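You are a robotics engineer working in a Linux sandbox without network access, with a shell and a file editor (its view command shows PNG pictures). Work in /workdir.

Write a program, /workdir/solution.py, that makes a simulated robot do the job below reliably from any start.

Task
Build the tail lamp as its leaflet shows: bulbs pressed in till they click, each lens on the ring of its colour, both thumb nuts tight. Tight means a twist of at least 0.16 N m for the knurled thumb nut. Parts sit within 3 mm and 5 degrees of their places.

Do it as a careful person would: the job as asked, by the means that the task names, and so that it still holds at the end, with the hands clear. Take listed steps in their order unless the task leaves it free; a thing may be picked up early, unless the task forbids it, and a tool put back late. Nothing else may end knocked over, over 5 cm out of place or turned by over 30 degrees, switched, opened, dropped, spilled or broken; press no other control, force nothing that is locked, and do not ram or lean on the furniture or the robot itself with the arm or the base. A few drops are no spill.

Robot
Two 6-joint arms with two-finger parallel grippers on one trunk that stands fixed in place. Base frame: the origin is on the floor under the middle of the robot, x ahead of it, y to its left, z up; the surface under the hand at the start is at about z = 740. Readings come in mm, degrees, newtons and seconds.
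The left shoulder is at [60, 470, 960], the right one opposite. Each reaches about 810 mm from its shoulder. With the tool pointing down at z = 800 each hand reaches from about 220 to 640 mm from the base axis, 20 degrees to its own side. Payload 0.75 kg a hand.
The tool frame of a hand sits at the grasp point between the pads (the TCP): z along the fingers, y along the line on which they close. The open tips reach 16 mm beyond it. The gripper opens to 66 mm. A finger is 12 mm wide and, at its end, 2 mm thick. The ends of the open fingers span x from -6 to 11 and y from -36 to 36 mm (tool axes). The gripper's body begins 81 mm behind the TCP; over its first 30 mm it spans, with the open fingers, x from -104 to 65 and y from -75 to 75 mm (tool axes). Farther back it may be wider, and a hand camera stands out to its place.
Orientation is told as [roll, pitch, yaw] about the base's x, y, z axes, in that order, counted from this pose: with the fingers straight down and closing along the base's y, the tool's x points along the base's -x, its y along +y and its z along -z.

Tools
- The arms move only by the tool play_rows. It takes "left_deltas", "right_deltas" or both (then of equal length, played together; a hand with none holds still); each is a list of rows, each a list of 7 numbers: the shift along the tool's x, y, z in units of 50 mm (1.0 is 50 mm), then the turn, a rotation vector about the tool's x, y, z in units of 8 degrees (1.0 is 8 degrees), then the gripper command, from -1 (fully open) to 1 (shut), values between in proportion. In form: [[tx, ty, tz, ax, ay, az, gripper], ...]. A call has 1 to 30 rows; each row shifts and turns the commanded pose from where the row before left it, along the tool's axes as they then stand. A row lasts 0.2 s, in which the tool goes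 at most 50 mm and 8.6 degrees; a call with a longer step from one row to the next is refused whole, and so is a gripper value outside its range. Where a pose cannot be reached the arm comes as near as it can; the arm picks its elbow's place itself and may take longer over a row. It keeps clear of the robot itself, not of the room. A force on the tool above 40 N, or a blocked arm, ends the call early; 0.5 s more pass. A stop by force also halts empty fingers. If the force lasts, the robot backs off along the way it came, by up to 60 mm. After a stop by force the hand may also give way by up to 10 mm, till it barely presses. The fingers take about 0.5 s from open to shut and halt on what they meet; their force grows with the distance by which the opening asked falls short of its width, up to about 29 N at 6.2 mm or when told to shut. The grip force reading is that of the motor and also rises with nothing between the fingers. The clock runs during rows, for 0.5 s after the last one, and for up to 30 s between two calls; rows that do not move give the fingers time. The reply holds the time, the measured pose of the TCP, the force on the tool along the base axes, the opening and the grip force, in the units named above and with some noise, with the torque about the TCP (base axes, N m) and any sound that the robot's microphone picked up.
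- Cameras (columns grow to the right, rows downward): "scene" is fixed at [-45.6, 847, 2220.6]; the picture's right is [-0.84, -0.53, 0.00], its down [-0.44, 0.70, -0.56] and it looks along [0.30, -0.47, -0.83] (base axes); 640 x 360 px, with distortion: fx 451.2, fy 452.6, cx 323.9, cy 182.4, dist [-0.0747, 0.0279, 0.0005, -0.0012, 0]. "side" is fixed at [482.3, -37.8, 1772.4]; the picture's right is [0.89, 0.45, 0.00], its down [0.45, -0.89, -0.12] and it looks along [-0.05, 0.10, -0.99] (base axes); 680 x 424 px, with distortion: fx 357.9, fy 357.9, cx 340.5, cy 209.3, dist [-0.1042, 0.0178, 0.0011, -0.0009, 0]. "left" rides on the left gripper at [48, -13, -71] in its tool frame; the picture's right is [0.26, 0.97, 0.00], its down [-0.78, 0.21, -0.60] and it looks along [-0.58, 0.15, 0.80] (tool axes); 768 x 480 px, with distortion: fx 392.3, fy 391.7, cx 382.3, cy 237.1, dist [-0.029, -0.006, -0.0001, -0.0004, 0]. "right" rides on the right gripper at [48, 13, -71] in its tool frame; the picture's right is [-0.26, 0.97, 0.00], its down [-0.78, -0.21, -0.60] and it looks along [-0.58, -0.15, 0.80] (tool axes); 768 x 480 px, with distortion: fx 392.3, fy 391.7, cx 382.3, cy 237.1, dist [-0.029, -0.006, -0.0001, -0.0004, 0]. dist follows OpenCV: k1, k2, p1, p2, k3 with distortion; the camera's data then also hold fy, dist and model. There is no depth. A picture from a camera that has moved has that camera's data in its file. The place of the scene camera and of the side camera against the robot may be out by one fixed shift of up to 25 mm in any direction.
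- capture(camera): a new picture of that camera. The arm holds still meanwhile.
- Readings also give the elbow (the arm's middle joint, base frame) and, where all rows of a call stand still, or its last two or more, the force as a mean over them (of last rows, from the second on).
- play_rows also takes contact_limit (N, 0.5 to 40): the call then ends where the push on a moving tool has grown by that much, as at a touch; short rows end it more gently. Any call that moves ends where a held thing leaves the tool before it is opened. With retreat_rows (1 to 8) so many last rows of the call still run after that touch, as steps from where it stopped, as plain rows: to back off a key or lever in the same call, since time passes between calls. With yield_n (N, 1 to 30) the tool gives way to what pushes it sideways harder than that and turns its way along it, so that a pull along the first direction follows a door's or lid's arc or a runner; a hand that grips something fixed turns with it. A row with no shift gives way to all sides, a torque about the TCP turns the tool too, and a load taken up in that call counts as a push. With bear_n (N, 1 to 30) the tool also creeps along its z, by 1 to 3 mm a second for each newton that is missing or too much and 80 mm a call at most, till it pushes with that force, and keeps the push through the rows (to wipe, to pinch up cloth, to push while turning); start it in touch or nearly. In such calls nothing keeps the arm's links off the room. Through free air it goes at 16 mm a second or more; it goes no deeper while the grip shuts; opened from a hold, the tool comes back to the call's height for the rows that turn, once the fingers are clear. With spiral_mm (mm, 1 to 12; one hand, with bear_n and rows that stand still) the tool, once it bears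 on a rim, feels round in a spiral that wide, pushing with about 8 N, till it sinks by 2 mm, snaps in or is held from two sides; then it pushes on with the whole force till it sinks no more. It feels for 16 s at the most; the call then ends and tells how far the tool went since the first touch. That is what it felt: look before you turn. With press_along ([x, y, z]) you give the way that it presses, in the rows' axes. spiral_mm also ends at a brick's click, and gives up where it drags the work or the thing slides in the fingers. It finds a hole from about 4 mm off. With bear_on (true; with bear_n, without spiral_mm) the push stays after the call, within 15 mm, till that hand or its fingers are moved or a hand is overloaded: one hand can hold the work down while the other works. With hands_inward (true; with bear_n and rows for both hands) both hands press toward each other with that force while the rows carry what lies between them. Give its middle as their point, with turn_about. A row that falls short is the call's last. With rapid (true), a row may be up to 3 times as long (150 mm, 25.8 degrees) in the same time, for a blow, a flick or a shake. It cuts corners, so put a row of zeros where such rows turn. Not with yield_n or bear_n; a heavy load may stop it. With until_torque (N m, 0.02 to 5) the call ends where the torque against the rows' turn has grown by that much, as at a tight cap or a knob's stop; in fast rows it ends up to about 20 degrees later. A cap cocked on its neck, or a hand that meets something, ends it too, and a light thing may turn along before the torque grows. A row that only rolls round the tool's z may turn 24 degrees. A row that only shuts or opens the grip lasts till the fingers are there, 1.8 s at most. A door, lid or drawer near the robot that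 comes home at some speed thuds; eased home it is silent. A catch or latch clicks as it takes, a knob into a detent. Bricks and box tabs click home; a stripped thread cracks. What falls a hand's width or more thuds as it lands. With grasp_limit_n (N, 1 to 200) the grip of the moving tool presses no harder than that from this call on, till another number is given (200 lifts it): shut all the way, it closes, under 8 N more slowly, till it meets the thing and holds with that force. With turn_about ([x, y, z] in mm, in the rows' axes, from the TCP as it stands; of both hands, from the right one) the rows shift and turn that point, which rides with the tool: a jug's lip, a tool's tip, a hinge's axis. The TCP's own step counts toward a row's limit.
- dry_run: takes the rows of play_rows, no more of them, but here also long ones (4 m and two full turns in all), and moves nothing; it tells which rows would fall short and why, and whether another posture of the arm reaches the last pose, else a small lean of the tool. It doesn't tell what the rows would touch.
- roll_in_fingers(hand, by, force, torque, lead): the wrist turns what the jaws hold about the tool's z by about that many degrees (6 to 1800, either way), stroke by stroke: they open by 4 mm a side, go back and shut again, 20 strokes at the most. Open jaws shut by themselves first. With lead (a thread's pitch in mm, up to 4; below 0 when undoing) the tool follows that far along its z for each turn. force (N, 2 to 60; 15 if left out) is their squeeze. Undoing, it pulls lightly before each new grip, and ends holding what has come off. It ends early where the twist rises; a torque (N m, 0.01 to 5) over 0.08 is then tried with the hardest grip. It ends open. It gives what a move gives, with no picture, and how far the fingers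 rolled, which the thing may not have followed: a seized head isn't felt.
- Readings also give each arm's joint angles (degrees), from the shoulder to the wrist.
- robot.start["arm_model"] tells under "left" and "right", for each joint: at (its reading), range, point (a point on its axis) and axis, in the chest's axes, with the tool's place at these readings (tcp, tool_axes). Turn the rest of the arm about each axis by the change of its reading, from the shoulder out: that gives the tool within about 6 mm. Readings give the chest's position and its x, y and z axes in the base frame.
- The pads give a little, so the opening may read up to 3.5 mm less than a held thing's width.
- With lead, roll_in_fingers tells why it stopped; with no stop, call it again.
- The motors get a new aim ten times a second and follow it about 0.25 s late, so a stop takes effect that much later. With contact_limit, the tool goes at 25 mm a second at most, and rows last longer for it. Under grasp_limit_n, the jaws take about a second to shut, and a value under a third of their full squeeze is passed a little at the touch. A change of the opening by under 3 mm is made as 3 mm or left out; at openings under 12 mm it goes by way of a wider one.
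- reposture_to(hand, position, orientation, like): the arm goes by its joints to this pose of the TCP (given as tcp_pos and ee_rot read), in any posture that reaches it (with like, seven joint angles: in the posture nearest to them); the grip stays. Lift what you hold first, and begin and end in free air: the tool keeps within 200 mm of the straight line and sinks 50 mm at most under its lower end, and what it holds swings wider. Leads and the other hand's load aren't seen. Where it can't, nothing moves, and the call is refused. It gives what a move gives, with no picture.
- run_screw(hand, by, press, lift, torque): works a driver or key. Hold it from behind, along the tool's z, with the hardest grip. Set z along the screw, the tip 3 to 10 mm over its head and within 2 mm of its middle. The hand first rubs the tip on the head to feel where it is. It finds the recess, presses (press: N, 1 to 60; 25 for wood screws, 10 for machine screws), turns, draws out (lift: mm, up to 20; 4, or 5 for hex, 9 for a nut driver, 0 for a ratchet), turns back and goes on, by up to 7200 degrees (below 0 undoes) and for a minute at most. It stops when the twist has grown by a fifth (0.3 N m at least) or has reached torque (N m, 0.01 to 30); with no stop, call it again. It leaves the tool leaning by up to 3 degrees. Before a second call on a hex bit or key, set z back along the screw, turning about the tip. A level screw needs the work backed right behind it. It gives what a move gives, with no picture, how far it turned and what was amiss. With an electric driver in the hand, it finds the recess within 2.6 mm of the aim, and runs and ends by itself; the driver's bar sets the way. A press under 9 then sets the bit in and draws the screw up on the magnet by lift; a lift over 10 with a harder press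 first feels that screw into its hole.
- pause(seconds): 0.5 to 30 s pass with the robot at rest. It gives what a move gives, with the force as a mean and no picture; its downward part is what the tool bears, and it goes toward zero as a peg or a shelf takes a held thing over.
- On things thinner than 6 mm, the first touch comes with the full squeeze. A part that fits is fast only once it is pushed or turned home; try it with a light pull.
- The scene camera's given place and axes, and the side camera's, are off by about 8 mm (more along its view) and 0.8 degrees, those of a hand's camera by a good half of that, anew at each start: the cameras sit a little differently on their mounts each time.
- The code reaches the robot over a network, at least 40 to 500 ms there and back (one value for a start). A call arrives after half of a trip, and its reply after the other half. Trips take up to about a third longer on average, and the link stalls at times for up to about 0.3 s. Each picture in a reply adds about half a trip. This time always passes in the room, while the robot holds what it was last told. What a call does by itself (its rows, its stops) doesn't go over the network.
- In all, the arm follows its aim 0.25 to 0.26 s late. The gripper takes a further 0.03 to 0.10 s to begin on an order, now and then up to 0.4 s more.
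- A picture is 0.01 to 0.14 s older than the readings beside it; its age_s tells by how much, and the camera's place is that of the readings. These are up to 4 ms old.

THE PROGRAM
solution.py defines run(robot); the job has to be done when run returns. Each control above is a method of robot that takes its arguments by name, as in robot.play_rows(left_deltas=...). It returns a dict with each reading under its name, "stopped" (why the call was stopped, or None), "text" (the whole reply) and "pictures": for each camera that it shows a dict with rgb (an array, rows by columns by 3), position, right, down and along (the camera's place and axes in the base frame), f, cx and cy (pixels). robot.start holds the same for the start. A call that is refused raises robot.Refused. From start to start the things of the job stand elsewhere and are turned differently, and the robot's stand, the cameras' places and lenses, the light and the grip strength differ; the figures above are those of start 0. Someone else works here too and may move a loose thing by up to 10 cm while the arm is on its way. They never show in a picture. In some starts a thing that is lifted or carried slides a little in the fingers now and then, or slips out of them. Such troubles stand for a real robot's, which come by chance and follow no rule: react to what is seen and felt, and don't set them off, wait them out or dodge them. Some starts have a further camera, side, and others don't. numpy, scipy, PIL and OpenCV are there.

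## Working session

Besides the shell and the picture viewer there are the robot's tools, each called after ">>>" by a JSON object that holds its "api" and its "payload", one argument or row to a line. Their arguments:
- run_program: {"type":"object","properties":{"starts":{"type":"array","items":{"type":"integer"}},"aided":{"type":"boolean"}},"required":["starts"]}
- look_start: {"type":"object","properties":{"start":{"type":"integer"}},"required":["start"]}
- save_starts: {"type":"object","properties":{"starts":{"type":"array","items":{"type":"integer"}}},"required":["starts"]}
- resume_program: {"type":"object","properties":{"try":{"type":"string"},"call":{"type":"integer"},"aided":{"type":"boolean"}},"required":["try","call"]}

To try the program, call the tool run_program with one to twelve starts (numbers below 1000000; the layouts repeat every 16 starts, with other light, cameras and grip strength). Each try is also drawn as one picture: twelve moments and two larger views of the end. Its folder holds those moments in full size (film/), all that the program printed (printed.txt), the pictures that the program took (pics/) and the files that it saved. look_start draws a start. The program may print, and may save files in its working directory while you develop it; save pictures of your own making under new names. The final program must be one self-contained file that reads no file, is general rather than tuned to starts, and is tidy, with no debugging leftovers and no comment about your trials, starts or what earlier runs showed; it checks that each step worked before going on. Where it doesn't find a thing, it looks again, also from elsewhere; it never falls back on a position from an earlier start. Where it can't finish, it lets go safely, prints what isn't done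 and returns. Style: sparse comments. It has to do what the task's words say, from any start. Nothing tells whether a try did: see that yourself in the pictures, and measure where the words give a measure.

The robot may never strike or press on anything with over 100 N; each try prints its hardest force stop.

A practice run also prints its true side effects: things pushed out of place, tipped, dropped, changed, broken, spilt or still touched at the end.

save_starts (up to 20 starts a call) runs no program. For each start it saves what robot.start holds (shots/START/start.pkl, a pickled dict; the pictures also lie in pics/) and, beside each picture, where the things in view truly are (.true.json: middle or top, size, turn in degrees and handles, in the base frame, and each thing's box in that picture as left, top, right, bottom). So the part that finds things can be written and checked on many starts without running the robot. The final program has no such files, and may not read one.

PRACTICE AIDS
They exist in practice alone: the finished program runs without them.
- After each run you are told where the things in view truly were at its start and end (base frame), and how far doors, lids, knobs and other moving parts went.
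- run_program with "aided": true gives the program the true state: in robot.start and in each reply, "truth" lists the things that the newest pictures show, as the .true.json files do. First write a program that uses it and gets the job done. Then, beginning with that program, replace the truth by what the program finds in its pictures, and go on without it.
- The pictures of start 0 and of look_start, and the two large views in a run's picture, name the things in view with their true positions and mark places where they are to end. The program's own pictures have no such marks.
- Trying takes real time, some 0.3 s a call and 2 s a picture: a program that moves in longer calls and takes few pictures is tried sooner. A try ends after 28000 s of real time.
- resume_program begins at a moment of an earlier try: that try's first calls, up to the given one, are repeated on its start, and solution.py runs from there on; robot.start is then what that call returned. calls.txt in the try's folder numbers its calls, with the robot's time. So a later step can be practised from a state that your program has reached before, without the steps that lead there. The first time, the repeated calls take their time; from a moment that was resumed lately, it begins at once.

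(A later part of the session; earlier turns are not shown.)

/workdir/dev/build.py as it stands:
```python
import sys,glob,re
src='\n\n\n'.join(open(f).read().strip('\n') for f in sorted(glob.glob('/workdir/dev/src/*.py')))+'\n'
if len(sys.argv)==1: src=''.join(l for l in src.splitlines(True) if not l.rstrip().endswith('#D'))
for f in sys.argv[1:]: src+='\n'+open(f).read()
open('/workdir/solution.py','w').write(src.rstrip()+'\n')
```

```bash
cd /workdir && diff -r dev/src tmp/src_039 && echo same; timeout 500 python dev/mock.py 2>&1 | tail -15; python dev/build.py; wc solution.py; grep -n "print\|#D\|open(\|import " solution.py
```

```text
same
1 19 ; 2 36 ; 3 51 ; 4 86 ; 5 113 ; 6 140 ; 7 158 ; 8 177 ; 9 194 ; 10 222 ; 11 245 ; 12 329 ; 13 346 ; 14 430 ; 15 430 ; ok
4 47 ; 5 74 ; 6 101 ; ok
 1980 12123 98141 solution.py
2:import contextlib
3:import itertools
5:import cv2
6:import numpy as np
1977:        print(f"Stopped: {trouble}. Not done: {', '.join(step[0] for step in steps)}.")
```

```bash
cd /workdir && sed -n 1,520p solution.py
```

```text
"""Builds the tail lamp: reflectors, bulbs, lenses, bezel, thumb nuts. Units are mm, degrees and newtons."""
import contextlib
import itertools

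import cv2
import numpy as np

X, Y, Z = np.eye(3)
DOWN = np.diag([-1.0, 1.0, -1.0])


class Trouble(Exception):
    """A step did not work."""


def unit(v):
    v = np.asarray(v, float)
    return v / (np.linalg.norm(v, axis=-1, keepdims=True) + 1e-12)


def length(v):
    return np.linalg.norm(v, axis=-1)


def wrap(a, period=360.0):
    return (a + period / 2) % period - period / 2


def heading(v):
    return np.degrees(np.arctan2(v[1], v[0]))


def angle(u, v):
    return np.degrees(np.arccos(np.clip(unit(u) @ unit(v), -1, 1)))


def rot(v):
    return cv2.Rodrigues(np.radians(np.asarray(v, float)))[0]


def rotvec(R):
    s = np.array([R[2, 1] - R[1, 2], R[0, 2] - R[2, 0], R[1, 0] - R[0, 1]]) / 2
    c = (np.trace(R) - 1) / 2
    if c < -0.9:
        return np.degrees(cv2.Rodrigues(R)[0].ravel())
    return np.degrees(unit(s) * np.arctan2(length(s), c))


def pose(p=(0, 0, 0), R=np.eye(3)):
    T = np.eye(4)
    T[:3, :3], T[:3, 3] = R, p
    return T


def flat_pose(p, yaw=0.0):
    return pose(p, rot(Z * yaw))


def inverse(T):
    return pose(-T[:3, :3].T @ T[:3, 3], T[:3, :3].T)


def apply(T, P):
    return np.asarray(P, float) @ T[:3, :3].T + T[:3, 3]


def twist(x):
    return pose(x[:3], rot(x[3:6]))


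def untwist(T):
    return np.r_[T[:3, 3], rotvec(T[:3, :3])]


def shifted(T, d):
    return pose(T[:3, 3] + d, T[:3, :3])


def turned(T, v, about):
    R = rot(v)
    return pose(about + R @ (T[:3, 3] - about), R @ T[:3, :3])


def between(A, B, s):
    w = rotvec(A[:3, :3].T @ B[:3, :3])
    return pose(A[:3, 3] + s * (B[:3, 3] - A[:3, 3]), A[:3, :3] @ rot(w * s))


def hand_axes(yaw, lean=0.0):
    """Fingers down and closing across the heading yaw; a positive lean lowers the camera's side."""
    return rot(Z * yaw) @ rot(-Y * lean) @ DOWN


def outside(sideways, above):
    """Distance from an upright prism, given the distances from its side and from its top."""
    return np.where((sideways > 0) & (above > 0), np.hypot(sideways, above), np.maximum(sideways, above))


def best(options):
    """Of tuples that begin with a quality, the best."""
    return max(options, key=lambda option: option[0], default=(-99.0, None))


def jacobian(f, x, r):
    return np.stack([(f(x + 0.01 * e) - r) / 0.01 for e in np.eye(len(x))], 1)


def solve(f, x, spread, soft=None, rounds=3):
    """Gauss-Newton with a prior of that spread around zero; returns the solution and its information."""
    x, stiffness = np.array(x, float), 1 / np.square(spread)
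    for _ in range(rounds):
        r = f(x)
        J = jacobian(f, x, r)
        w = np.ones(len(r)) if soft is None else 1 / (1 + (r / soft) ** 2)
        H = J.T @ (J * w[:, None]) + np.diag(stiffness)
        x -= np.linalg.solve(H, J.T @ (w * r) + stiffness * x)
    return x, H


UPPER_ARM, FOREARM, HAND, KINK = 305.9, 300.0, 199.75, 11.25
FULL_OPENING = 66.0
STIFFNESS = np.array([3.0, 4.4, 4.0, 1.05, 1.6, 0.5])
BULK = np.array([[0, 87, -88, 2], [0, -87, -88, 2], [49, 0, -89, 14], [-92, 0, -112, 26], [0, 33, 0, 9], [0, -33, 0, 9]])


class Arm:
    """One arm. Poses are true ones: the readings, corrected by the calibration in bias."""

    def __init__(self, robot, side):
        self.robot, self.side = robot, side
        self.mirror = -1 if side == "left" else 1
        start = robot.start
        self.shoulder = np.add(start["arm_model"][side]["point"][1], np.round(start["chest position"]))
        self.bias, self.trim = np.zeros(18), np.zeros((2, 6))
        self.opening = FULL_OPENING
        self.load, self.held = None, None
        self.heard = ""
        self.read(start)
        self.mount = inverse(self.reading) @ camera_pose(start["pictures"][side])
        self.resync()

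    def links(self, q):
        m = self.mirror
        R = rot(Z * m * q[0])
        elbow = self.shoulder + UPPER_ARM * (R @ rot(Y * (q[1] + KINK)))[:, 2]
        R = R @ rot(Y * (q[1] + q[2]))
        wrist = elbow + FOREARM * R[:, 2]
        R = R @ rot(Z * m * q[3]) @ rot(Y * q[4]) @ rot(Z * m * q[5])
        return elbow, wrist, pose(wrist + HAND * R[:, 2], R)

    def forward(self, q):
        return self.links(q)[2]

    def joints(self, T):
        """Joint angles for a pose, elbow up; a pose out of reach gives the stretched arm."""
        m = self.mirror
        w = T[:3, 3] - HAND * T[:3, 2] - self.shoulder
        d = np.clip(length(w), 50, UPPER_ARM + FOREARM - 0.01)
        lift = np.degrees(np.arccos((UPPER_ARM ** 2 + d * d - FOREARM ** 2) / (2 * UPPER_ARM * d)))
        bend = np.degrees(np.arccos((d * d - UPPER_ARM ** 2 - FOREARM ** 2) / (2 * UPPER_ARM * FOREARM)))
        slope = angle(w, Z) - lift
        E = (rot(Z * heading(w)) @ rot(Y * (slope + bend))).T @ T[:3, :3]
        return np.array([m * heading(w), slope - KINK, bend + KINK, m * heading(E[:, 2]), angle(E[:, 2], Z),
                         m * heading([-E[2, 0], E[2, 1]])])

    def stand(self, bias):
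        return pose(self.shoulder) @ twist(bias[12:]) @ pose(-self.shoulder)

    def corrected(self, reading, bias=None):
        bias = self.bias if bias is None else bias
        q = self.joints(reading)
        return self.stand(bias) @ self.forward(q + bias[:6]) @ inverse(self.forward(q)) @ reading

    def motors(self, T):
        return self.joints(inverse(self.stand(self.bias)) @ T) - self.bias[:6]

    def camera(self, bias=None):
        return self.mount @ twist((self.bias if bias is None else bias)[6:12])

    @property
    def tool(self):
        return self.corrected(self.reading)

    @property
    def carried(self):
        return self.tool @ self.held

    def ease(self, T):
        """Degrees by which a pose stays inside the well-behaved range of the joints and off the robot's body."""
        q = self.motors(T)
        x, _, z = apply(self.forward(q), BULK[:, :3]).T
        return min(100 - abs(q[0]), 67 - q[1], q[2] - 27, 156 - q[2], 110 - abs(q[3]), q[4] - 16, 120 - q[4],
                   168 - abs(q[5]), np.min(outside(x - 171, z - 841) - BULK[:, 3]) - 8)

    def read(self, reply):
        roll, pitch, yaw = reply[self.side + "_ee_rot"]
        self.reading = pose(reply[self.side + "_tcp_pos"], rot(Z * yaw) @ rot(Y * pitch) @ rot(X * roll) @ DOWN)
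        self.force = np.array(reply.get(self.side + "_mean force", reply[self.side + "_force"]))
        self.torque = np.array(reply[self.side + "_ft_torque"])
        self.width = reply[self.side + "_width"]
        self.stopped = reply.get("stopped")
        self.heard += reply.get("text", "")

    def dead_band(self):
        """How far each joint's aim has to run ahead before it moves down or up."""
        load = length((self.reading[:3, 3] - HAND * self.reading[:3, 2] - self.shoulder)[:2]) / 550
        middle, half = np.array([[0, 0.6 - 1.6 * load, 0.2, 0, -0.15, 0], [0.1, 0.5 + 0.33 * load, 0.4, 0.11, 0.16, 0.1]])
        return self.trim + [middle - half, middle + half]

    def slack_aim(self):
        return self.forward(self.joints(self.reading) + self.dead_band().mean(0))

    def resync(self):
        self.aim = self.slack_aim()

    def relax(self):
        """Takes all push off the hand. The last joint has no slack, so its reading tells where its aim lies."""
        self.aim, self.trim[:, 5] = self.forward(np.r_[self.joints(self.aim)[:5], self.joints(self.reading)[5]]), 0
        self.play(self.rows([self.slack_aim()]))

    def rows(self, aims):
        rows = []
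        for goal in aims:
            step = untwist(inverse(self.aim) @ goal)
            n = int(max(length(step[:3]) / 48, length(step[3:]) / 8.3)) + 1
            for aim in [between(self.aim, goal, (i + 1) / n) for i in range(n)]:
                step = untwist(inverse(self.aim) @ aim)
                rows.append([*(step[:3] / 50).tolist(), *(step[3:] / 8).tolist(), self.grip])
                self.aim = aim
        return rows

    @property
    def grip(self):
        return float(np.clip(1 - 2 * self.opening / FULL_OPENING, -1, 1))

    def still(self, n=1):
        return [[0.0] * 6 + [self.grip]] * n

    def play(self, rows, **options):
        for i in range(0, len(rows), 30):
            self.read(self.robot.play_rows(**{self.side + "_deltas": rows[i:i + 30]}, **options))
            if self.stopped:
                self.resync()
                raise Trouble(f"the {self.side} arm was stopped: {self.stopped}")

    def set_opening(self, opening, **options):
        self.opening = opening
        self.play(self.still(3), **options)

    def way(self, start, goal, speed, by_joints=False):
        """Joint angles row by row, along a straight line or straight in the joints."""
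        step = untwist(inverse(start) @ goal)
        first, last = self.motors(start), self.motors(goal)
        n = int(max(length(step[:3]), 4.5 * length(step[3:]), 3.5 * np.abs(last - first).max()) / speed) + 1
        shares = np.arange(1, n + 1) / n
        if n > 3:
            shares = 0.6 * shares + 0.4 * shares ** 2 * (3 - 2 * shares)
        return [first + s * (last - first) if by_joints else self.motors(between(start, goal, s)) for s in shares]

    def course(self, goals, speed, by_joints=False):
        """Rows through the goals, with each joint's aim ahead of it by its dead band; also each joint's last step."""
        before = q = self.joints(self.reading)
        low, high = self.dead_band()
        aims, lead = [], np.clip(self.joints(self.aim) - q, low, high)
        for start, goal in zip([self.tool, *goals], goals):
            for motors in self.way(start, goal, speed, by_joints):
                lead = np.where(motors - q > 0.08, high, np.where(motors - q < -0.08, low, lead))
                before, q = np.where(np.abs(motors - q) > 0.08, q, before), motors
                aims.append(self.forward(q + lead))
        return self.rows(aims) + self.still(), q - before

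    def move(self, *goals, speed=30.0, by_joints=False, learn=True):
        if min(np.min(apply(goal, BULK[:, :3])[:, 2]) for goal in goals) < TABLE - 6:
            raise Trouble(f"the {self.side} hand would meet the bench")
        rows, moved = self.course(goals, speed, by_joints)
        self.play(rows)
        if length(self.tool[:3, 3] - goals[-1][:3, 3]) > 25:
            self.resync()
            raise Trouble(f"the {self.side} arm did not get there")
        if learn:
            self.learn_band(moved)

    def learn_band(self, moved):
        slack, band = self.joints(self.aim) - self.joints(self.reading), self.dead_band()
        up, down = moved > 0.08, moved < -0.08
        surprise = np.clip(slack - np.where(up, band[1], np.where(down, band[0], np.clip(slack, *band))), -0.6, 0.6)
        self.trim = np.clip(self.trim + surprise * np.where([up, down], 0.3, 0.5), -3, 3)

    def error(self, goal, point):
        tool = self.tool
        return np.r_[apply(goal, point) - apply(tool, point), rotvec(goal[:3, :3] @ tool[:3, :3].T)]

    def effects(self, point):
        """Shift of a point on the tool, and the tool's turn, for one degree of each joint."""
        q = self.joints(self.reading) + self.bias[:6]
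        here = self.forward(q)

        def change(dq):
            T = self.forward(q + dq)
            return np.r_[apply(T, point) - apply(here, point), rotvec(T[:3, :3] @ here[:3, :3].T)]
        return jacobian(change, np.zeros(6), np.zeros(6))

    def slant(self, point):
        """The line along which the shoulder alone moves a point on the tool, per millimetre of height."""
        line = self.effects(point)[:3, 1]
        return line / line[2]

    def dip(self, goal, point):
        """Lowers a point to the goal's height by the shoulder alone, so that no other joint's friction can lead it astray."""
        aim = self.joints(self.aim)
        aim[1] = max(aim[1], self.joints(self.reading)[1] + self.dead_band()[1, 1])
        aim[1] += self.error(goal, point)[2] / self.effects(point)[2, 1]
        self.play(self.rows([between(self.aim, self.forward(aim), share) for share in (0.6, 0.8, 1)]) + self.still())

    def settle(self, goal, point, side=0.5, up=1.5, turn=1.5, tries=8, line=Z):
        """Brings a point that rides with the tool to its place on a line, leaving small errors to the lightest joints."""
        weights = np.diag(1 / np.array([side, side, up, turn, turn, turn]))
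        weights[:2, 2] = -line[:2] / side
        for _ in range(tries):
            error = self.error(goal, point)
            e = weights @ error
            if max(length(e[:2]), abs(e[2]), length(e[3:])) < 1 or length(self.force) > 12:
                break
            q, J = self.joints(self.reading), weights @ self.effects(point)
            spread = np.array([0.3, 0.3, 0.6, 1.5, 1.5, 1.5]) * max(1.0, length(error[:3]) / 2)
            dq = solve(lambda dq: J @ dq - e, np.zeros(6), spread, rounds=1)[0]
            idle = np.abs(dq) < [0.06, 0.15, 0.12, 0.06, 0.06, 0.1]
            dq = solve(lambda dq: J @ dq - e, np.zeros(6), np.where(idle, 1e-3, spread), rounds=1)[0]
            low, high = self.dead_band()
            lead = np.where(idle, (low + high) / 2, np.where(dq > 0, high, low))
            self.play(self.rows([self.forward(q + dq + lead)]) + self.still())
            self.learn_band(dq)

    def bear(self, goal, point, force):
        """Stays at the goal and pushes straight down through a point on the tool."""
        J = self.effects(point)
        give = np.degrees(-force * J[2] / 1000) / STIFFNESS
        low, high = self.dead_band()
        lead = np.where(give > 0.1, high, np.where(give < -0.1, low, (low + high) / 2))
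        aim = self.forward(self.motors(goal) + give + lead)
        self.play(self.rows([between(self.aim, aim, 0.5), aim]) + self.still(2))

    @property
    def roll(self):
        return self.mirror * self.joints(self.aim)[5]

    def roll_to(self, roll, step=22, **options):
        """Turns the last joint alone; tells whether the twist stopped it."""
        by = roll - self.roll
        n = int(abs(by) / step) + 1
        self.aim = self.aim @ pose(R=rot(Z * by))
        try:
            self.play([[0.0] * 5 + [float(by / n / 8), self.grip]] * n + self.still(), **options)
        except Trouble:
            if "torque" not in self.stopped:
                raise
        return bool(self.stopped)

    def look(self):
        picture = self.robot.capture(camera=self.side)["pictures"][self.side]
        self.reading = camera_pose(picture) @ inverse(self.mount)
        return View(picture, self)

    def viewpoint(self, target, distance, axes, pixel=(382, 110)):
        """The tool pose that shows the target at about that pixel."""
        ray = unit([(pixel[0] - 382) / 392, (pixel[1] - 237) / 392, 1])
        return pose(target - axes @ apply(self.camera(), ray * distance), axes)


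def camera_pose(picture):
    u, _, vt = np.linalg.svd(np.stack([picture["right"], picture["down"], picture["along"]], 1))
    return pose(picture["position"], u @ vt)


def sample(image, uv):
    uv = np.asarray(uv, np.float32)
    return cv2.remap(image, uv[..., 0], uv[..., 1], cv2.INTER_LINEAR, borderMode=cv2.BORDER_REPLICATE)


def finger_points(opening, sections):
    """Corners of both fingers' cross-sections in the tool frame."""
    return np.array([[[x, side * (opening / 2 + y), z] for z, xs, ys in sections for x in xs for y in ys]
                     for side in (-1, 1)])


FINGER = [(16, (-2.5, 9.5), (0, 2)), (3, (-5, 12), (0, 7)), (-12, (-8.5, 15.5), (0.5, 13)),
          (-37, (-14, 21), (2.5, 24)), (-42, (-18, 28), (3, 31)), (-62, (-20, 34), (4, 33))]


class View:
    """A hand camera's picture with its true pose."""

    def __init__(self, picture, arm):
        self.rgb = cv2.GaussianBlur(np.asarray(picture["rgb"], np.float32), (0, 0), 0.7)
        self.tones = 16 * np.sqrt(self.rgb) @ np.float32([[0.3, 1, 0.5], [0.3, 0, -1], [0.3, -1, 0.5]])
        self.focal = np.array([picture["f"], picture.get("fy", picture["f"])])
        self.middle = np.array([picture["cx"], picture["cy"]])
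        self.dist = np.array(picture.get("dist", np.zeros(5)), float)
        self.size = np.array(self.rgb.shape[1::-1])
        self.arm, self.reading, self.width = arm, arm.reading, arm.width
        self.update()

    def update(self):
        self.tool = self.arm.corrected(self.reading)
        self.pose = self.tool @ self.arm.camera()
        self.clear = np.ones(self.rgb.shape[:2], np.uint8)
        for sections in zip(FINGER, FINGER[1:]):
            for corners in finger_points(self.width, sections):
                uv = np.clip(self.project(apply(self.tool, corners)), -4000, 4000).astype(np.int32)
                cv2.fillConvexPoly(self.clear, cv2.convexHull(uv), 0)
        self.clear = cv2.erode(self.clear, np.ones((13, 13), np.uint8), borderValue=0)

    @property
    def eye(self):
        return self.pose[:3, 3]

    def scale(self, point):
        return self.focal[0] / length(point - self.eye)

    def project(self, P):
        c = (np.asarray(P, float) - self.eye) @ self.pose[:3, :3]
        x, y = c[..., 0] / np.maximum(c[..., 2], 1), c[..., 1] / np.maximum(c[..., 2], 1)
        k1, k2, p1, p2, k3 = self.dist
        r = np.minimum(x * x + y * y, 2.0)
        g = 1 + r * (k1 + r * (k2 + r * k3))
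        bent = [x * g + 2 * p1 * x * y + p2 * (r + 2 * x * x), y * g + p1 * (r + 2 * y * y) + 2 * p2 * x * y]
        return np.stack(bent, -1) * self.focal + self.middle

    def rays(self, uv):
        K = np.array([[self.focal[0], 0, self.middle[0]], [0, self.focal[1], self.middle[1]], [0, 0, 1]])
        flat = cv2.undistortPoints(np.array(uv, float).reshape(-1, 1, 2), K, self.dist).reshape(-1, 2)
        return unit(np.c_[flat, np.ones(len(flat))]) @ self.pose[:3, :3].T

    def sees(self, uv):
        uv = np.clip(uv, 0, self.size - 1).astype(int)
        return self.clear[uv[..., 1], uv[..., 0]] > 0

    def outline(self, points, along, out):
        """Pixels of edge points and their outward normals in the picture."""
        uv = self.project(points)
        t = self.project(points + 0.1 * along) - uv
        n = unit(np.c_[t[:, 1], -t[:, 0]])
        return uv, n * np.sign(np.sum(n * (self.project(points + 0.1 * out) - uv), 1))[:, None]


def find_edges(image, uv, normals, reach, contrast):
    """Along each normal, the nearby place where the image falls most steeply."""
    t = np.arange(-reach - 1.5, reach + 1.6, 0.5)
    profile = sample(image, uv[:, None] + normals[:, None] * t[None, :, None])
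    fall, t = profile[:, :-2] - profile[:, 2:], t[1:-1]
    if fall.ndim == 3:
        fall = length(fall)
    peaks = (fall[:, 1:-1] >= fall[:, :-2]) & (fall[:, 1:-1] >= fall[:, 2:])
    k = 1 + np.argmax(peaks * (fall * np.exp(-0.5 * (t / reach) ** 2))[:, 1:-1], 1)
    a, b, c = (fall[np.arange(len(k)), k + i] for i in (-1, 0, 1))
    offset = t[k] + 0.25 * np.clip((a - c) / np.minimum(a - 2 * b + c, -1e-6), -2, 2)
    return uv + normals * offset[:, None], (b > contrast) & (b >= a) & (b >= c)


def circle(centre, radius, n=48, inward=False):
    """Points, tangents and outward directions of a level circle."""
    a = np.arange(n) * 2 * np.pi / n
    out = np.c_[np.cos(a), np.sin(a), 0 * a]
    return np.stack([centre + radius * out, np.cross(Z, out), -out if inward else out], 1)


def moved_edges(T, edges):
    return apply(T, edges[:, 0]), edges[:, 1] @ T[:3, :3].T, edges[:, 2] @ T[:3, :3].T


TABLE, PLATE, PITCH, STUD, RING = 740.0, 16.2, 72.0, 136.0, (26.4, 33.0)
SOCKETS = (-PITCH, 0.0, PITCH)
RINGS = np.vstack([circle([0, y, PLATE], r, 64, r == RING[0]) for y in SOCKETS for r in RING])


def fit_rings(view, housing, spread, reaches=(8, 5, 3, 2, 2)):
    """Fits the housing's pose to its painted rings; returns the pose, its information and the edge count."""
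    red, x = np.ascontiguousarray(view.rgb[..., 0]), np.zeros(6)
    for reach in reaches:
        uv, normals = view.outline(*moved_edges(housing @ twist(x), RINGS))
        found, ok = find_edges(red, uv, normals, reach, 14)
        ok &= view.sees(uv)

        def misfit(x):
            return np.sum((view.project(apply(housing @ twist(x), RINGS[ok, 0])) - found[ok]) * normals[ok], 1)
        x, information = solve(misfit, x, spread, max(reach / 4, 0.4))
    return housing @ twist(x), information, int(np.sum(np.abs(misfit(x)) < 0.7))


def search_rings(view, housing, span, yaws):
    """Coarse search for the row of rings around an expected pose."""
    step = 2.0
    gx, gy = np.meshgrid(np.arange(-span[0] - 50, span[0] + 50, step), np.arange(-span[1] - 130, span[1] + 130, step))
    uv = view.project(apply(housing, np.stack([gx, gy, 0 * gx + PLATE], -1)))
    red = np.log(sample(np.ascontiguousarray(view.rgb[..., 0]), uv) + 10)
    ridges = np.clip(cv2.GaussianBlur(red, (0, 0), 1.0) - cv2.GaussianBlur(red, (0, 0), 3.0), -0.3, 0.4)
    ridges = (ridges * view.sees(uv)).astype(np.float32)
    tx, ty = np.meshgrid(np.arange(-70, 71, step), np.arange(-134, 135, step))
    options = []
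    for scale, yaw in itertools.product((0.86, 0.93, 1.0, 1.08, 1.16), yaws):
        centres = [scale * y * rot(Z * yaw)[:2, 1] for y in SOCKETS]
        bands = sum(np.exp(-0.5 * ((np.hypot(tx - cx, ty - cy) - scale * np.mean(RING)) / 3) ** 2) for cx, cy in centres)
        bands -= cv2.GaussianBlur(bands, (0, 0), 3.0)
        fit = cv2.filter2D(ridges, -1, (bands / np.linalg.norm(bands)).astype(np.float32), borderType=cv2.BORDER_CONSTANT)
        fit *= (np.abs(gx) < span[0]) & (np.abs(gy) < span[1])
        k = np.unravel_index(fit.argmax(), fit.shape)
        options.append((fit[k], gx[k], gy[k], yaw, scale))
    _, x, y, yaw, scale = best(options)
    found = housing @ flat_pose([x, y, 0], yaw)
    return shifted(found, (apply(found, Z * PLATE) - view.eye) * (1 / scale - 1))


BIAS_SPREAD = np.array([1.0, 1.0, 1.0, 1.5, 4.0, 4.0, 4.0, 4.0, 4.0, 0.4, 0.4, 0.4, 40.0, 40.0, 8.0, 0.4, 0.4, 5.0])


def calibrate(arm, housing, sightings):
    """Joint offsets, camera mount and stand that explain how the housing looked from each pose."""
    def misfit(bias):
        camera = arm.camera(bias)
        return np.concatenate([whiten @ untwist(inverse(arm.corrected(reading, bias) @ camera @ seen) @ housing)
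```

```bash
cd /workdir && sed -n 1430,1980p solution.py
```

```text
        self.squeeze(arm, width, part)
        axis = int(width == WEDGE_WIDTH and arm.width > 10)
        if width == WEDGE_WIDTH:
            part.pose = part.pose @ pose(R=rot(Z * wrap(heading(tool[:3, 1] @ part.pose[:3, :3]) - 90 * axis, 180)))
        held = inverse(tool) @ part.pose
        if width == WEDGE_WIDTH or part.kind == "bezel":
            held = turned(held, np.degrees(np.cross(held[:3, axis], Y)) * np.sign(held[1, axis]), np.array([PAD, 0, 10]))
        arm.load, arm.held = part, shifted(held, -apply(held, part.shape.middle)[1] * Y)

    def look_at_load(self, arm):
        """Measures how the load sits in the fingers; returns the view with the load hidden."""
        view, part = arm.look(), arm.load
        shape = {"bulb": ClearBulb, "bezel": SHAPES["tab"]}.get(part.kind, part.shape)
        end = held_tab(arm) if part.kind == "bezel" else pose()
        share, found = refit(view, shape, view.tool @ arm.held @ end, view.tool @ pose([PAD, 0, 5]),
                             [2, 0.6, 2, 0.7, 4, 0.7], (1.2, 0.8, 0.5, 0.5), 0.86)
        if part.kind == "bulb" and abs(arm.held[2, 2]) > 0.72:
            found = fit_spin(view, found)
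        if share < 0.5:
            raise Trouble(f"the {part} does not sit well in the fingers")
        arm.held = inverse(view.tool) @ found @ inverse(end)
        view.clear &= 1 - cv2.dilate(part.shape.mask(view, arm.carried), np.ones((9, 9), np.uint8))
        return view

    def locate_lamp(self, view, guess=None):
        """Corrects the housing's pose from a view, if that shows it well."""
        guess = self.housing if guess is None else guess
        share, found = refit(view, self.lamp, guess, guess, [4, 4, 0.7, 0.1, 0.1, 1.5], (2.5, 1.6, 1.2, 0.8, 0.6), 0.75)
        if share > 0.62:
            self.housing = flat_pose([*found[:2, 3], TABLE], heading(found[:3, 0]))
        return share > 0.62

    def find_lamp(self, arm):
        """Looks for the housing from higher up, also where it may have been moved to."""
        for yaw, distance in ((35, 320), (60, 350), (10, 300)):
            for tool in itertools.islice(self.viewpoints(arm, apply(self.housing, Z * PLATE), distance, 100, [yaw]), 1):
                self.travel(arm, tool)
                view = self.look_at_load(arm) if arm.load else arm.look()
                guess = search_outline(view, self.frame, stadium(114.8, 40.9, 0), 75, lambda x, y: np.hypot(x, y) < 160)
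                if self.locate_lamp(view, guess) or self.locate_lamp(view):
                    return
        raise Trouble("the housing was not found")

    def pass_over(self, giver, held):
        """Hands a bulb that is held by its wedge to the other hand, which takes it by the dome."""
        taker, bulb = self.other(giver), giver.load
        place, held = self.meeting(giver, held)
        self.travel(giver, place @ inverse(giver.held))
        if giver.held[0, 2] > 0:
            self.look_at_load(giver)
        taker.opening, seen = 36, giver.carried
        self.travel(taker, backed(seen @ inverse(held), 110))
        for distance in (45, 18):
            taker.move(backed(seen @ inverse(held), distance), speed=15)
            view = taker.look()
            share, found = refit(view, ClearBulb, seen, seen @ pose(21 * Z), [2, 2, 2, 2, 1, 1], (1.5, 1, 0.7, 0.5), 0.73)
            if distance < 20 or giver.width > 8:
                found = fit_spin(view, found)
            if share > 0.5:
                seen = found
        if share <= 0.5:
            raise Trouble("the bulb was not seen in the other hand")
        taker.move(seen @ inverse(held), speed=10)
        taker.settle(seen @ inverse(held), [PAD, 0, 5], side=0.9, up=1.0)
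        self.close_on(taker, Part("bulb", seen, 1), WIDTHS["bulb"])
        taker.load.pose, giver.load = pose(bulb.spot, hand_axes(0, -20) @ held[:3, :3]), None
        giver.set_opening(26)
        giver.move(backed(giver.tool, 70))
        self.park(giver)

    def lower(self, arm, goal):
        """Feels its way down with the load; returns the height that is left."""
        point = arm.held[:3, 3]
        height, stalls = -arm.error(goal, point)[2], 0
        while height > -1.5 and stalls < (2 if height > 3 and arm.force[2] < 7 else 1):
            arm.move(shifted(goal, max(height - 5 - 3 * stalls, -3.5) * Z), speed=4, learn=False)
            before, height = height, -arm.error(goal, point)[2]
            stalls = (stalls + 1) * (before - height < 1.8)
        return height

    def enter(self, arm, rim):
        """Takes the load past the rim of its seat, which it meets at that tool pose."""
        point = arm.held[:3, 3]
        line = arm.slant(point)
        for height in (6, 3):
            arm.move(shifted(rim, height * line), speed=4)
        for error in (0.6, 1.0):
            arm.settle(shifted(rim, 3 * line), point, side=error, line=line)
        for _ in range(3):
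            arm.dip(shifted(rim, -2.5 * Z), point)
            if arm.error(rim, point)[2] > 1.5 or arm.force[2] > 5:
                break

    def approach(self, arm, place, axes):
        """Carries the load to where the camera shows the housing."""
        def overview():
            return self.drawn_in(arm, arm.viewpoint(apply(self.housing, place), 230, axes, (382, 60)))
        self.travel(arm, overview())
        if not self.locate_lamp(self.look_at_load(arm)):
            self.find_lamp(arm)
            self.travel(arm, overview())

    def insert(self, arm, target, place):
        """Brings the load down to a place on the housing; returns its seat, turned as the load is."""
        kind, entry = arm.load.kind, ENTRY[arm.load.kind]
        yaw = heading((inverse(self.housing) @ target @ arm.held)[:3, 0])
        seat = aim = flat_pose(place, 180 * round(yaw / 180) if kind == "bulb" else yaw)

        def goal(height):
            if kind == "nut":
                return pose(apply(self.housing, aim[:3, 3] + height * Z) - target[:3, :3] @ arm.held[:3, 3], target[:3, :3])
            return shifted(self.housing @ aim, height * Z) @ inverse(arm.held)
        self.approach(arm, place, target[:3, :3])
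        arm.move(goal(70 - 15 * (kind == "nut")))
        if kind == "nut":
            self.locate_lamp(self.look_at_load(arm))
        for attempt in range(13):
            arm.move(goal(entry + 11), speed=15)
            self.locate_lamp(self.look_at_load(arm))
            if attempt > 1:
                aim = shifted(seat, (0.7 + 0.12 * attempt) * rot(137.5 * attempt * Z)[0])
            self.enter(arm, goal(entry))
            if kind == "nut" or self.lower(arm, goal(0)) < (6.5 if kind == "bulb" else 5):
                return seat
        raise Trouble(f"the {arm.load} did not go in")

    def watch_bezel(self, helper, arm):
        """Measures with the other hand's camera how the bezel hangs from its tab, about which it may tilt."""
        view, pivot, options = helper.look(), arm.tool @ pose([PAD, 0, 7]), []
        for tilt in sorted(range(-30, 50, 2), key=abs):
            guess = turned(arm.carried, tilt * pivot[:3, 1], pivot[:3, 3])
            if angle(view.eye - guess[:3, 3], guess[:3, 2]) < 80 and best(options)[0] < 0.75:
                options.append(fit_shape(view, SHAPES["bezel"], guess, pivot, [3, 3, 3, 1, 3, 1], (4, 2.5, 1.6, 1.2, 0.8))[::-1])
        share, found = best(options)
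        if share < 0.65:
            raise Trouble("the bezel was not seen in the other hand")
        arm.held = inverse(arm.tool) @ found

    def hoist_bezel(self, arm, target):
        """Lifts the bezel until its free end is above the lenses too, and brings it over the lamp."""
        helper = self.other(arm)
        helper.opening = 56
        if not self.locate_lamp(self.look_from(helper, self.drawn_in(helper, backed(self.tab_grasp(helper), 110)))):
            raise Trouble("the housing was not seen")
        helper.move(self.drawn_in(helper, backed(shifted(self.tab_grasp(helper), 70 * Z), 130)))
        for _ in range(5):
            self.watch_bezel(helper, arm)
            lack = TABLE + 98 - apply(arm.carried, [STUD * Y, -STUD * Y])[:, 2].min()
            if lack < 8:
                target = self.housing @ target
                return arm.move(shifted(target, (arm.tool - target)[2, 3] * Z), speed=10)
            arm.move(self.raised(arm, arm.tool, min(lack + 4, 90)), speed=12)
        raise Trouble("the bezel hangs too low")

    @contextlib.contextmanager
    def joined(self, helper, arm, level):
        """The second hand takes the bezel's free tab and lifts it level; on trouble it gives the bezel back."""
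        lean, helper.opening = self.tab_lean(helper), 44
        for distance in (60, 22):
            self.watch_bezel(helper, arm)
            helper.move(backed(tab_hold(arm.carried, helper, lean, 3), distance), speed=15)
        self.watch_bezel(helper, arm)
        pivot, bezel, hanging = apply(arm.tool, [PAD, 0, 7]), arm.carried, arm.held
        slope = np.degrees(np.arcsin(np.cross(bezel[:3, 2], Z) @ arm.tool[:3, 1])) * arm.tool[:3, 1]
        arc = [tab_hold(turned(bezel, share * slope, pivot), helper, lean, 3) for share in (0, 0.33, 0.67, 1)]
        self.reach(helper, arc[0], "bezel")
        self.squeeze(helper, WIDTHS["bezel"], "bezel")
        helper.move(*arc[1:], speed=8, learn=False)
        helper.load, helper.held, arm.held = arm.load, inverse(arc[-1]) @ turned(bezel, slope, pivot), level
        heights = [hand.tool[2, 3] for hand in self.arms]
        try:
            yield
        except Trouble:
            self.move_both([shifted(hand.tool, (z - hand.tool[2, 3]) * Z) for hand, z in zip(self.arms, heights)], 6)
            helper.move(*arc[::-1], speed=8, learn=False)
            arm.held = hanging
            self.let_go(helper)
            raise
        self.let_go(*self.arms)

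    def lower_bezel(self):
        """Both hands take the bezel down over the lenses, each with its tab's hole over the stud as it sees it."""
        leans = {arm: angle(arm.tool[:3, 2], -Z) for arm in self.arms}
        lamps = {arm: self.housing for arm in self.arms}

        def hole(arm):
            return (arm.held @ held_tab(arm))[:3, 3]

        def goal(arm, offset):
            R = hand_axes(heading(arm.mirror * lamps[arm][:3, 1]), leans[arm])
            tool = pose(apply(lamps[arm], offset - arm.mirror * STUD * Y) - R @ hole(arm), R)
            return shifted(tool, max(TABLE + PLATE + 0.5 - apply(tool, finger_points(30, FINGER[:1]))[..., 2].min(), 0) * Z)

        def go(height, speed, shifts=np.zeros((2, 3)), settle=False):
            goals = [goal(arm, height * Z + shift) for arm, shift in zip(self.arms, shifts)]
            self.move_both(goals, speed)
            for arm, tool in zip(self.arms, goals) if settle else ():
                arm.settle(tool, hole(arm), side=0.8, up=2.5, turn=2, tries=3)
            return np.array([apply(arm.tool, hole(arm))[2] - TABLE for arm in self.arms])
        for _ in range(3):
            go(78, 8)
            seen = {arm: self.housing for arm in self.arms if self.locate_lamp(self.look_at_load(arm))}
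            if not seen:
                raise Trouble("the housing was not seen")
            lamps = {arm: seen.get(arm, self.housing) for arm in self.arms}
            go(68, 4, settle=True)
            if any(go(height, 4).max() > height + 6 for height in (58, 48, 42)):
                continue
            shifts = np.zeros((2, 3))
            for attempt in range(1, 6):
                go(38, 3, shifts, settle=True)
                stuck = go(27, 3, shifts) > 31.5
                if not stuck.any():
                    go(SEATS["bezel"], 3)
                    return
                go(40, 3, shifts)
                shifts[stuck] = 1.6 * rot(90 * attempt * Z)[0]
        raise Trouble("the bezel does not go down")

    def click_in(self, arm):
        """Presses ever harder on the bulb until it clicks."""
        start, point = arm.tool, arm.held[:3, 3]
        arm.heard = ""
        for force in range(6, 31, 3):
            arm.bear(shifted(start, (arm.tool - start)[2, 3] * Z), point, force)
            if "snap" in arm.heard or "click" in arm.heard:
                break
        arm.bear(arm.tool, point, 1)
        return "snap" in arm.heard or "click" in arm.heard

    def let_go(self, *arms):
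        for arm in arms:
            arm.load = None
            arm.set_opening(min(arm.width + 11, FULL_OPENING))
        for arm in arms:
            clear = backed(arm.tool, 40)
            arm.move(clear, self.drawn_in(arm, shifted(clear, max(TABLE + 100 - clear[2, 3], 0) * Z)), speed=18)

    def put_down(self, arm, target):
        """Sets the load on the bench."""
        part = arm.load
        self.travel(arm, self.drawn_in(arm, shifted(target, 84 * Z)))
        with contextlib.suppress(Trouble):
            self.look_at_load(arm)
        T = target @ arm.held
        if part.kind == "bulb":
            goal = shifted(target, (TABLE - apply(T, part.shape.corners)[:, 2].min()) * Z)
            part.pose = flat_pose([*apply(T, part.shape.middle)[:2], TABLE], heading(T[:3, 2])) @ LYING
        else:
            part.pose = flat_pose([*T[:2, 3], part.pose[2, 3] if part.kind == "bezel" else TABLE], heading(T[:3, 0]))
            goal = part.pose @ inverse(arm.held)
        arm.move(shifted(goal, 25 * Z), shifted(goal, 6 * Z), speed=15)
        self.lower(arm, goal)
        self.parts.append(part)
        self.let_go(arm)

    def set_aside(self, arm):
        """Puts the load back where it lay, or on another free place."""
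        part = arm.load
        home = part.pose @ inverse(arm.held)
        if part.kind != "bezel":
            spots = itertools.islice(self.free_spots(part, [arm.shoulder]), 4)
            home = best(self.best_setting(arm, part, [carried_over(home, part.spot, spot, turn) for turn in range(0, 360, 20)])
                        for spot in spots)[1]
        self.put_down(arm, home)


NUT_START, NUT_REACH, FULL_ROLL, TIGHT = 33, 568, 163, 0.16
TRIES = 5


class Job(Worker):
    """The steps of the leaflet."""

    def survey(self):
        self.park(self.right)
        for arm in self.arms:
            arm.bias = np.zeros_like(arm.bias)
            self.calibrate(arm, arm is self.right)
            if arm is self.left:
                self.find_bezel(arm)
            for _ in self.sweep(arm, self.side_of(arm)):
                pass
            self.park(arm)

    def choose(self, kind, plan, colour=None):
        """A part of that kind with a plan for it; one that lies badly is first moved on the bench."""
        if not self.known(kind, colour):
            self.search(kind, colour)
        parts = self.known(kind, colour)
        if not parts:
            raise Trouble(f"no {kind} was found")
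        plans = [(*plan(part), part) for part in parts]
        quality, *chosen = best((p[0] - 20 * max(0.7 - p[-1].score, 0), *p[1:]) for p in plans)
        if quality < 0:
            relay, *move = best((*self.plan_relay(part, plan), part) for part in parts)
            if relay > max(quality + 1, -3):
                arm, grasp, target, part = move
                self.take(arm, part, grasp, WIDTHS[kind])
                self.put_down(arm, target)
                quality, *chosen = *plan(part), part
        if quality < -3:
            raise Trouble(f"no {kind} can be reached")
        return chosen

    def offset(self, view, shape, seat, spread):
        """How far a fitted part lies from its seat, or None if the view does not show it there."""
        T = self.housing @ seat
        others = [other.posts(self.housing @ place) for other, place in self.lamp.members if place[2, 3] + 2 * other.middle[2] > 60]
        share, found = refit(view, shape, T, T, spread, (2, 1.2, 0.8), 0.6, np.vstack([NO_POSTS, *others]))
        return untwist(inverse(T) @ found) if share > 0.5 else None

    def check_seated(self, arm, part, seat):
        """Adds a part that was let go to the lamp, if it shows on its seat; else it counts as loose again."""
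        self.lamp.members.append((part.shape, seat))
        views = itertools.islice(self.viewpoints(arm, apply(self.housing, seat[:3, 3]), 220, 100, (40, 0)), 2)
        for tool in itertools.chain([None], views):
            view = arm.look() if tool is None else self.look_from(arm, tool)
            self.locate_lamp(view)
            offset = self.offset(view, part.shape, seat, [2, 2, 2, 1, 1, 0.01])
            if offset is not None and length(offset[:3]) < 3 and length(offset[3:]) < (2 if part.kind == "bezel" else 5):
                return
        self.lamp.members.pop()
        if offset is not None and part.kind != "bulb":
            part.pose = self.housing @ shifted(seat, seat[:3, :3] @ offset[:3])
            self.parts.append(part)
        raise Trouble(f"the {part} is not on its seat")

    def fit_round(self, kind, y, colour=None):
        place = np.array([0, y, SEATS[kind]], float)
        arm, grasp, target, part = self.choose(
            kind, lambda part: self.plan_move(part, apply(self.housing, place), self.arms), colour)
        self.take(arm, part, grasp, WIDTHS[kind])
        seat = self.insert(arm, target, place)
        self.let_go(arm)
        self.check_seated(arm, part, seat)

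    def fit_reflector(self, y):
        self.fit_round("reflector", y)

    def fit_lens(self, y):
        self.fit_round("lens", y, self.ring_colours()[y])

    def fit_bulb(self, y):
        place = np.array([0, y, SEATS["bulb"]], float)
        giver, grasp, target, bulb = self.choose("bulb", lambda bulb: self.plan_bulb(bulb, self.housing @ pose(place)))
        arm = self.other(giver)
        self.take(giver, bulb, grasp, WEDGE_WIDTH)
        self.pass_over(giver, inverse(target) @ self.housing @ pose(place))
        for _ in range(3):
            seat = self.insert(arm, target, place)
            if self.click_in(arm):
                self.let_go(arm)
                self.lamp.members.append((bulb.shape, seat))
                return
            arm.move(shifted(arm.tool, 45 * Z), speed=10)
        raise Trouble("the bulb did not click")

    def fit_bezel(self):
        if not self.known("bezel"):
            self.park(self.right)
            self.find_bezel(self.left)
        bezel = self.known("bezel")[0]
        yaw = heading((inverse(self.housing) @ bezel.pose)[:3, 0])
        seat = flat_pose(SEATS["bezel"] * Z, 180 * round(yaw / 180))
        quality, arm, grasp, target = self.plan_bezel(bezel, self.housing @ seat)
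        target = inverse(self.housing) @ target
        self.take(arm, bezel, grasp, WIDTHS["bezel"])
        self.bare &= gap(table_grid(self.frame, CELL), bezel.posts[:3]) > 0
        level = arm.held
        self.hoist_bezel(arm, target)
        with self.joined(self.other(arm), arm, level):
            self.lower_bezel()
        self.check_seated(self.other(arm), bezel, seat)
        self.home = self.housing

    def stud(self, y):
        return apply(self.housing, [0, y, 0])

    def straddle(self, arm):
        """Sets the open fingers on both sides of the bezel's tab."""
        arm.opening = 46
        self.travel(arm, self.drawn_in(arm, backed(self.tab_grasp(arm), 90)))
        if not self.locate_lamp(arm.look()):
            raise Trouble("the housing was not seen")
        arm.move(backed(self.tab_grasp(arm), 30))
        self.reach(arm, self.tab_grasp(arm), "bezel")

    def slide_lamp(self, goal):
        for arm in self.arms:
            self.straddle(arm)
        for arm in self.arms:
            self.squeeze(arm, WIDTHS["bezel"], "bezel")
        self.move_both([goal @ inverse(self.housing) @ arm.tool for arm in self.arms], 4)
        self.housing = goal
        self.let_go(*self.arms)
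        self.locate_lamp(self.left.look())

    def bring_in_reach(self, y):
        """Draws the lamp a little nearer if an upright hand cannot reach that stud; returns the arm for it."""
        arm = self.left if y > 0 else self.right
        toward = (arm.shoulder - self.stud(y)) * [1, 1, 0]
        if length(toward) > NUT_REACH + 8:
            x, along, _ = unit(toward) @ self.housing[:3, :3]
            shift = np.array([2.5 * x, along, 0]) * (length(toward) - NUT_REACH) / (2.5 * x * x + along * along)
            self.slide_lamp(self.housing @ flat_pose(shift * [0.5, 1, 0], -np.degrees(shift[0] / (2 * y))))
        return arm

    def follow(self, y, point):
        """Notes that the stud at y has come to that point; the lamp swings about its other end."""
        along = unit((point - self.stud(-y)) * [1, 1, 0]) * np.sign(y)
        self.housing = flat_pose([*(point - y * along)[:2], TABLE], heading(along) - 90)

    def stroke(self, arm, y, anchor, start, end, step, torque):
        """Takes the nut anew, keeps it near the anchor and turns it; returns the twist that it met, which is the torque if that stopped it."""
        lack = TABLE + SEATS["nut"] + 6 - apply(arm.tool, 16 * Z)[2]
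        if lack > 2.5 and abs(start - arm.roll) > 40:
            arm.move(shifted(arm.tool, lack * Z), speed=4)
        arm.roll_to(start, until_torque=0.25)
        shape, seat = self.lamp.members[-1]
        T = self.housing @ seat
        share, found = refit(arm.look(), shape, T, T, [3, 3, 0.5, 0.1, 0.1, 0.01], (2, 1.2, 0.8, 0.5), 0.78)
        if share < 0.6:
            raise Trouble("the nut was not seen on its stud")
        self.follow(y, found[:3, 3])
        clear = max(TABLE + SEATS["nut"] + 3 - found[2, 3], 0) * (end - start > 40)
        self.reach(arm, nut_grasp(found[:3, 3] + clear * Z, heading(-arm.tool[:3, 0])), "nut")
        arm.relax()
        held = apply(inverse(arm.tool), found[:3, 3]) * [1, 0, 1]
        self.squeeze(arm, WIDTHS["nut"], "nut")
        drift = (apply(arm.tool, held) - anchor) * [1, 1, 0]
        if length(drift) > 5:
            arm.move(shifted(arm.tool, -drift), speed=3, learn=False)
            arm.relax()
        felt = torque if arm.roll_to(end, step, until_torque=torque) else min(arm.torque[2], 0.99 * torque)
        self.follow(y, apply(arm.tool, held))
        self.lamp.members[-1] = shape, pose([0, y, max(seat[2, 3] - (arm.roll - start) / 360, SEATS["nut"])])
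        arm.set_opening(34)
        arm.relax()
        return felt

    def has_caught(self, arm, y):
        """Tries the held nut with a light pull to both sides: the lamp comes along if the nut is on its stud."""
        here, misses = arm.tool, []
        for way in (6, -6):
            arm.move(shifted(here, Z + way * self.housing[:3, 0]), speed=3, learn=False)
            before, view = self.housing, self.look_at_load(arm)
            self.follow(y, arm.carried[:3, 3])
            if not self.locate_lamp(view) and not self.locate_lamp(view, before):
                raise Trouble("the housing was not seen")
            misses.append((arm.carried[:3, 3] - self.stud(y))[:2])
        return length([*misses, misses[1] - misses[0]]).max() < 5

    def start_nut(self, y):
        arm, place = self.bring_in_reach(y), np.array([0, y, NUT_START], float)
        _, grasp, target, nut = self.choose("nut", lambda nut: self.plan_move(nut, apply(self.housing, place), [arm], [0]))
        self.take(arm, nut, grasp, WIDTHS["nut"])
        for _ in range(4):
            seat = self.insert(arm, target, place)
            arm.roll_to(FULL_ROLL, 15, until_torque=0.15)
            if self.has_caught(arm, y):
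                arm.load = None
                arm.relax()
                arm.set_opening(34)
                self.lamp.members.append((nut.shape, shifted(seat, -0.5 * Z)))
                return
            arm.move(shifted(arm.tool, 55 * Z), speed=8)
        raise Trouble("the nut does not take to its stud")

    def tighten_nut(self, y):
        arm = self.left if y > 0 else self.right
        helper = self.other(arm)
        if length(arm.tool[:3, 3] - self.stud(y)) > 80:
            arm.opening, base = 34, apply(self.housing, self.lamp.members[-1][1][:3, 3])
            self.travel(arm, self.drawn_in(arm, backed(nut_grasp(base, self.facing(arm, base)), 70)))
            arm.move(backed(nut_grasp(base, self.facing(arm, base)), 20))
        self.straddle(helper)
        helper.set_opening(33)
        anchor, loose, firm = self.stud(y), 2, 0
        for _ in range(28):
            if loose >= 2:
                loose = 2 * (self.stroke(arm, y, anchor, -FULL_ROLL, FULL_ROLL, 20, 0.12) < 0.12)
            else:
                felt = self.stroke(arm, y, anchor, 0, 24, 3, 0.3)
                loose, firm = (loose + 1) * (felt < 0.1), firm + (felt >= TIGHT)
            if firm >= 4 and felt > TIGHT + 0.03 or firm >= 7:
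                break
        else:
            raise Trouble("the nut is not tight")
        self.let_go(arm, helper)
        self.park(helper)
        view = arm.look()
        self.locate_lamp(view)
        offset = self.offset(view, SHAPES["nut"], pose([0, y, SEATS["nut"]]), [0.3, 0.3, 3, 0.1, 0.1, 0.01])
        if offset is None or offset[2] > 2.5:
            raise Trouble("the nut is not down")

    def put_back(self):
        """Slides the lamp back if the work on the nuts has shifted it."""
        shift = untwist(inverse(self.home) @ self.housing)
        if length(shift[:3]) > 20 or length(shift[3:]) > 10:
            self.slide_lamp(self.home)

    def free_hands(self):
        """Backs both hands off and sets down what they hold."""
        for arm in sorted(self.arms, key=lambda arm: arm.load is not None):
            arm.play(arm.still())
            if arm.load and arm.width > 2:
                arm.move(shifted(arm.tool, max(TABLE + 84 - arm.carried[2, 3], 0) * Z), speed=12)
                self.set_aside(arm)
            elif self.air(arm, arm.tool) < 15 or not arm.opening:
                self.lost_at = arm.tool[:3, 3] * [1, 1, 0] + TABLE * Z if arm.load else self.lost_at
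                self.let_go(arm)
            self.park(arm)

    def attempt(self, step, *arguments):
        for tries in range(TRIES):
            try:
                if tries:
                    self.free_hands()
                    if step != self.survey:
                        self.find_lamp(self.nearest(self.housing[:3, 3]))
                return step(*arguments)
            except (Trouble, self.robot.Refused) as trouble:
                reason = trouble
        raise Trouble(reason)

    def steps(self):
        yield "finding the parts", self.survey
        for name, step in (("reflector", self.fit_reflector), ("bulb", self.fit_bulb), ("lens", self.fit_lens)):
            for y, side in zip(SOCKETS[::-1], ("left", "middle", "right")):
                yield f"{side} {name}", step, y
        yield "bezel", self.fit_bezel
        for y, side in ((STUD, "left"), (-STUD, "right")):
            yield f"starting the {side} nut", self.start_nut, y
            yield f"tightening the {side} nut", self.tighten_nut, y
        yield "putting the lamp back", self.put_back


def run(robot):
    job = Job(robot)
    steps = list(job.steps())
    try:
        while steps:
            job.attempt(*steps[0][1:])
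            steps.pop(0)
    except Trouble as trouble:
        print(f"Stopped: {trouble}. Not done: {', '.join(step[0] for step in steps)}.")
    for _ in range(3):
        with contextlib.suppress(Trouble, robot.Refused):
            return job.free_hands()
```

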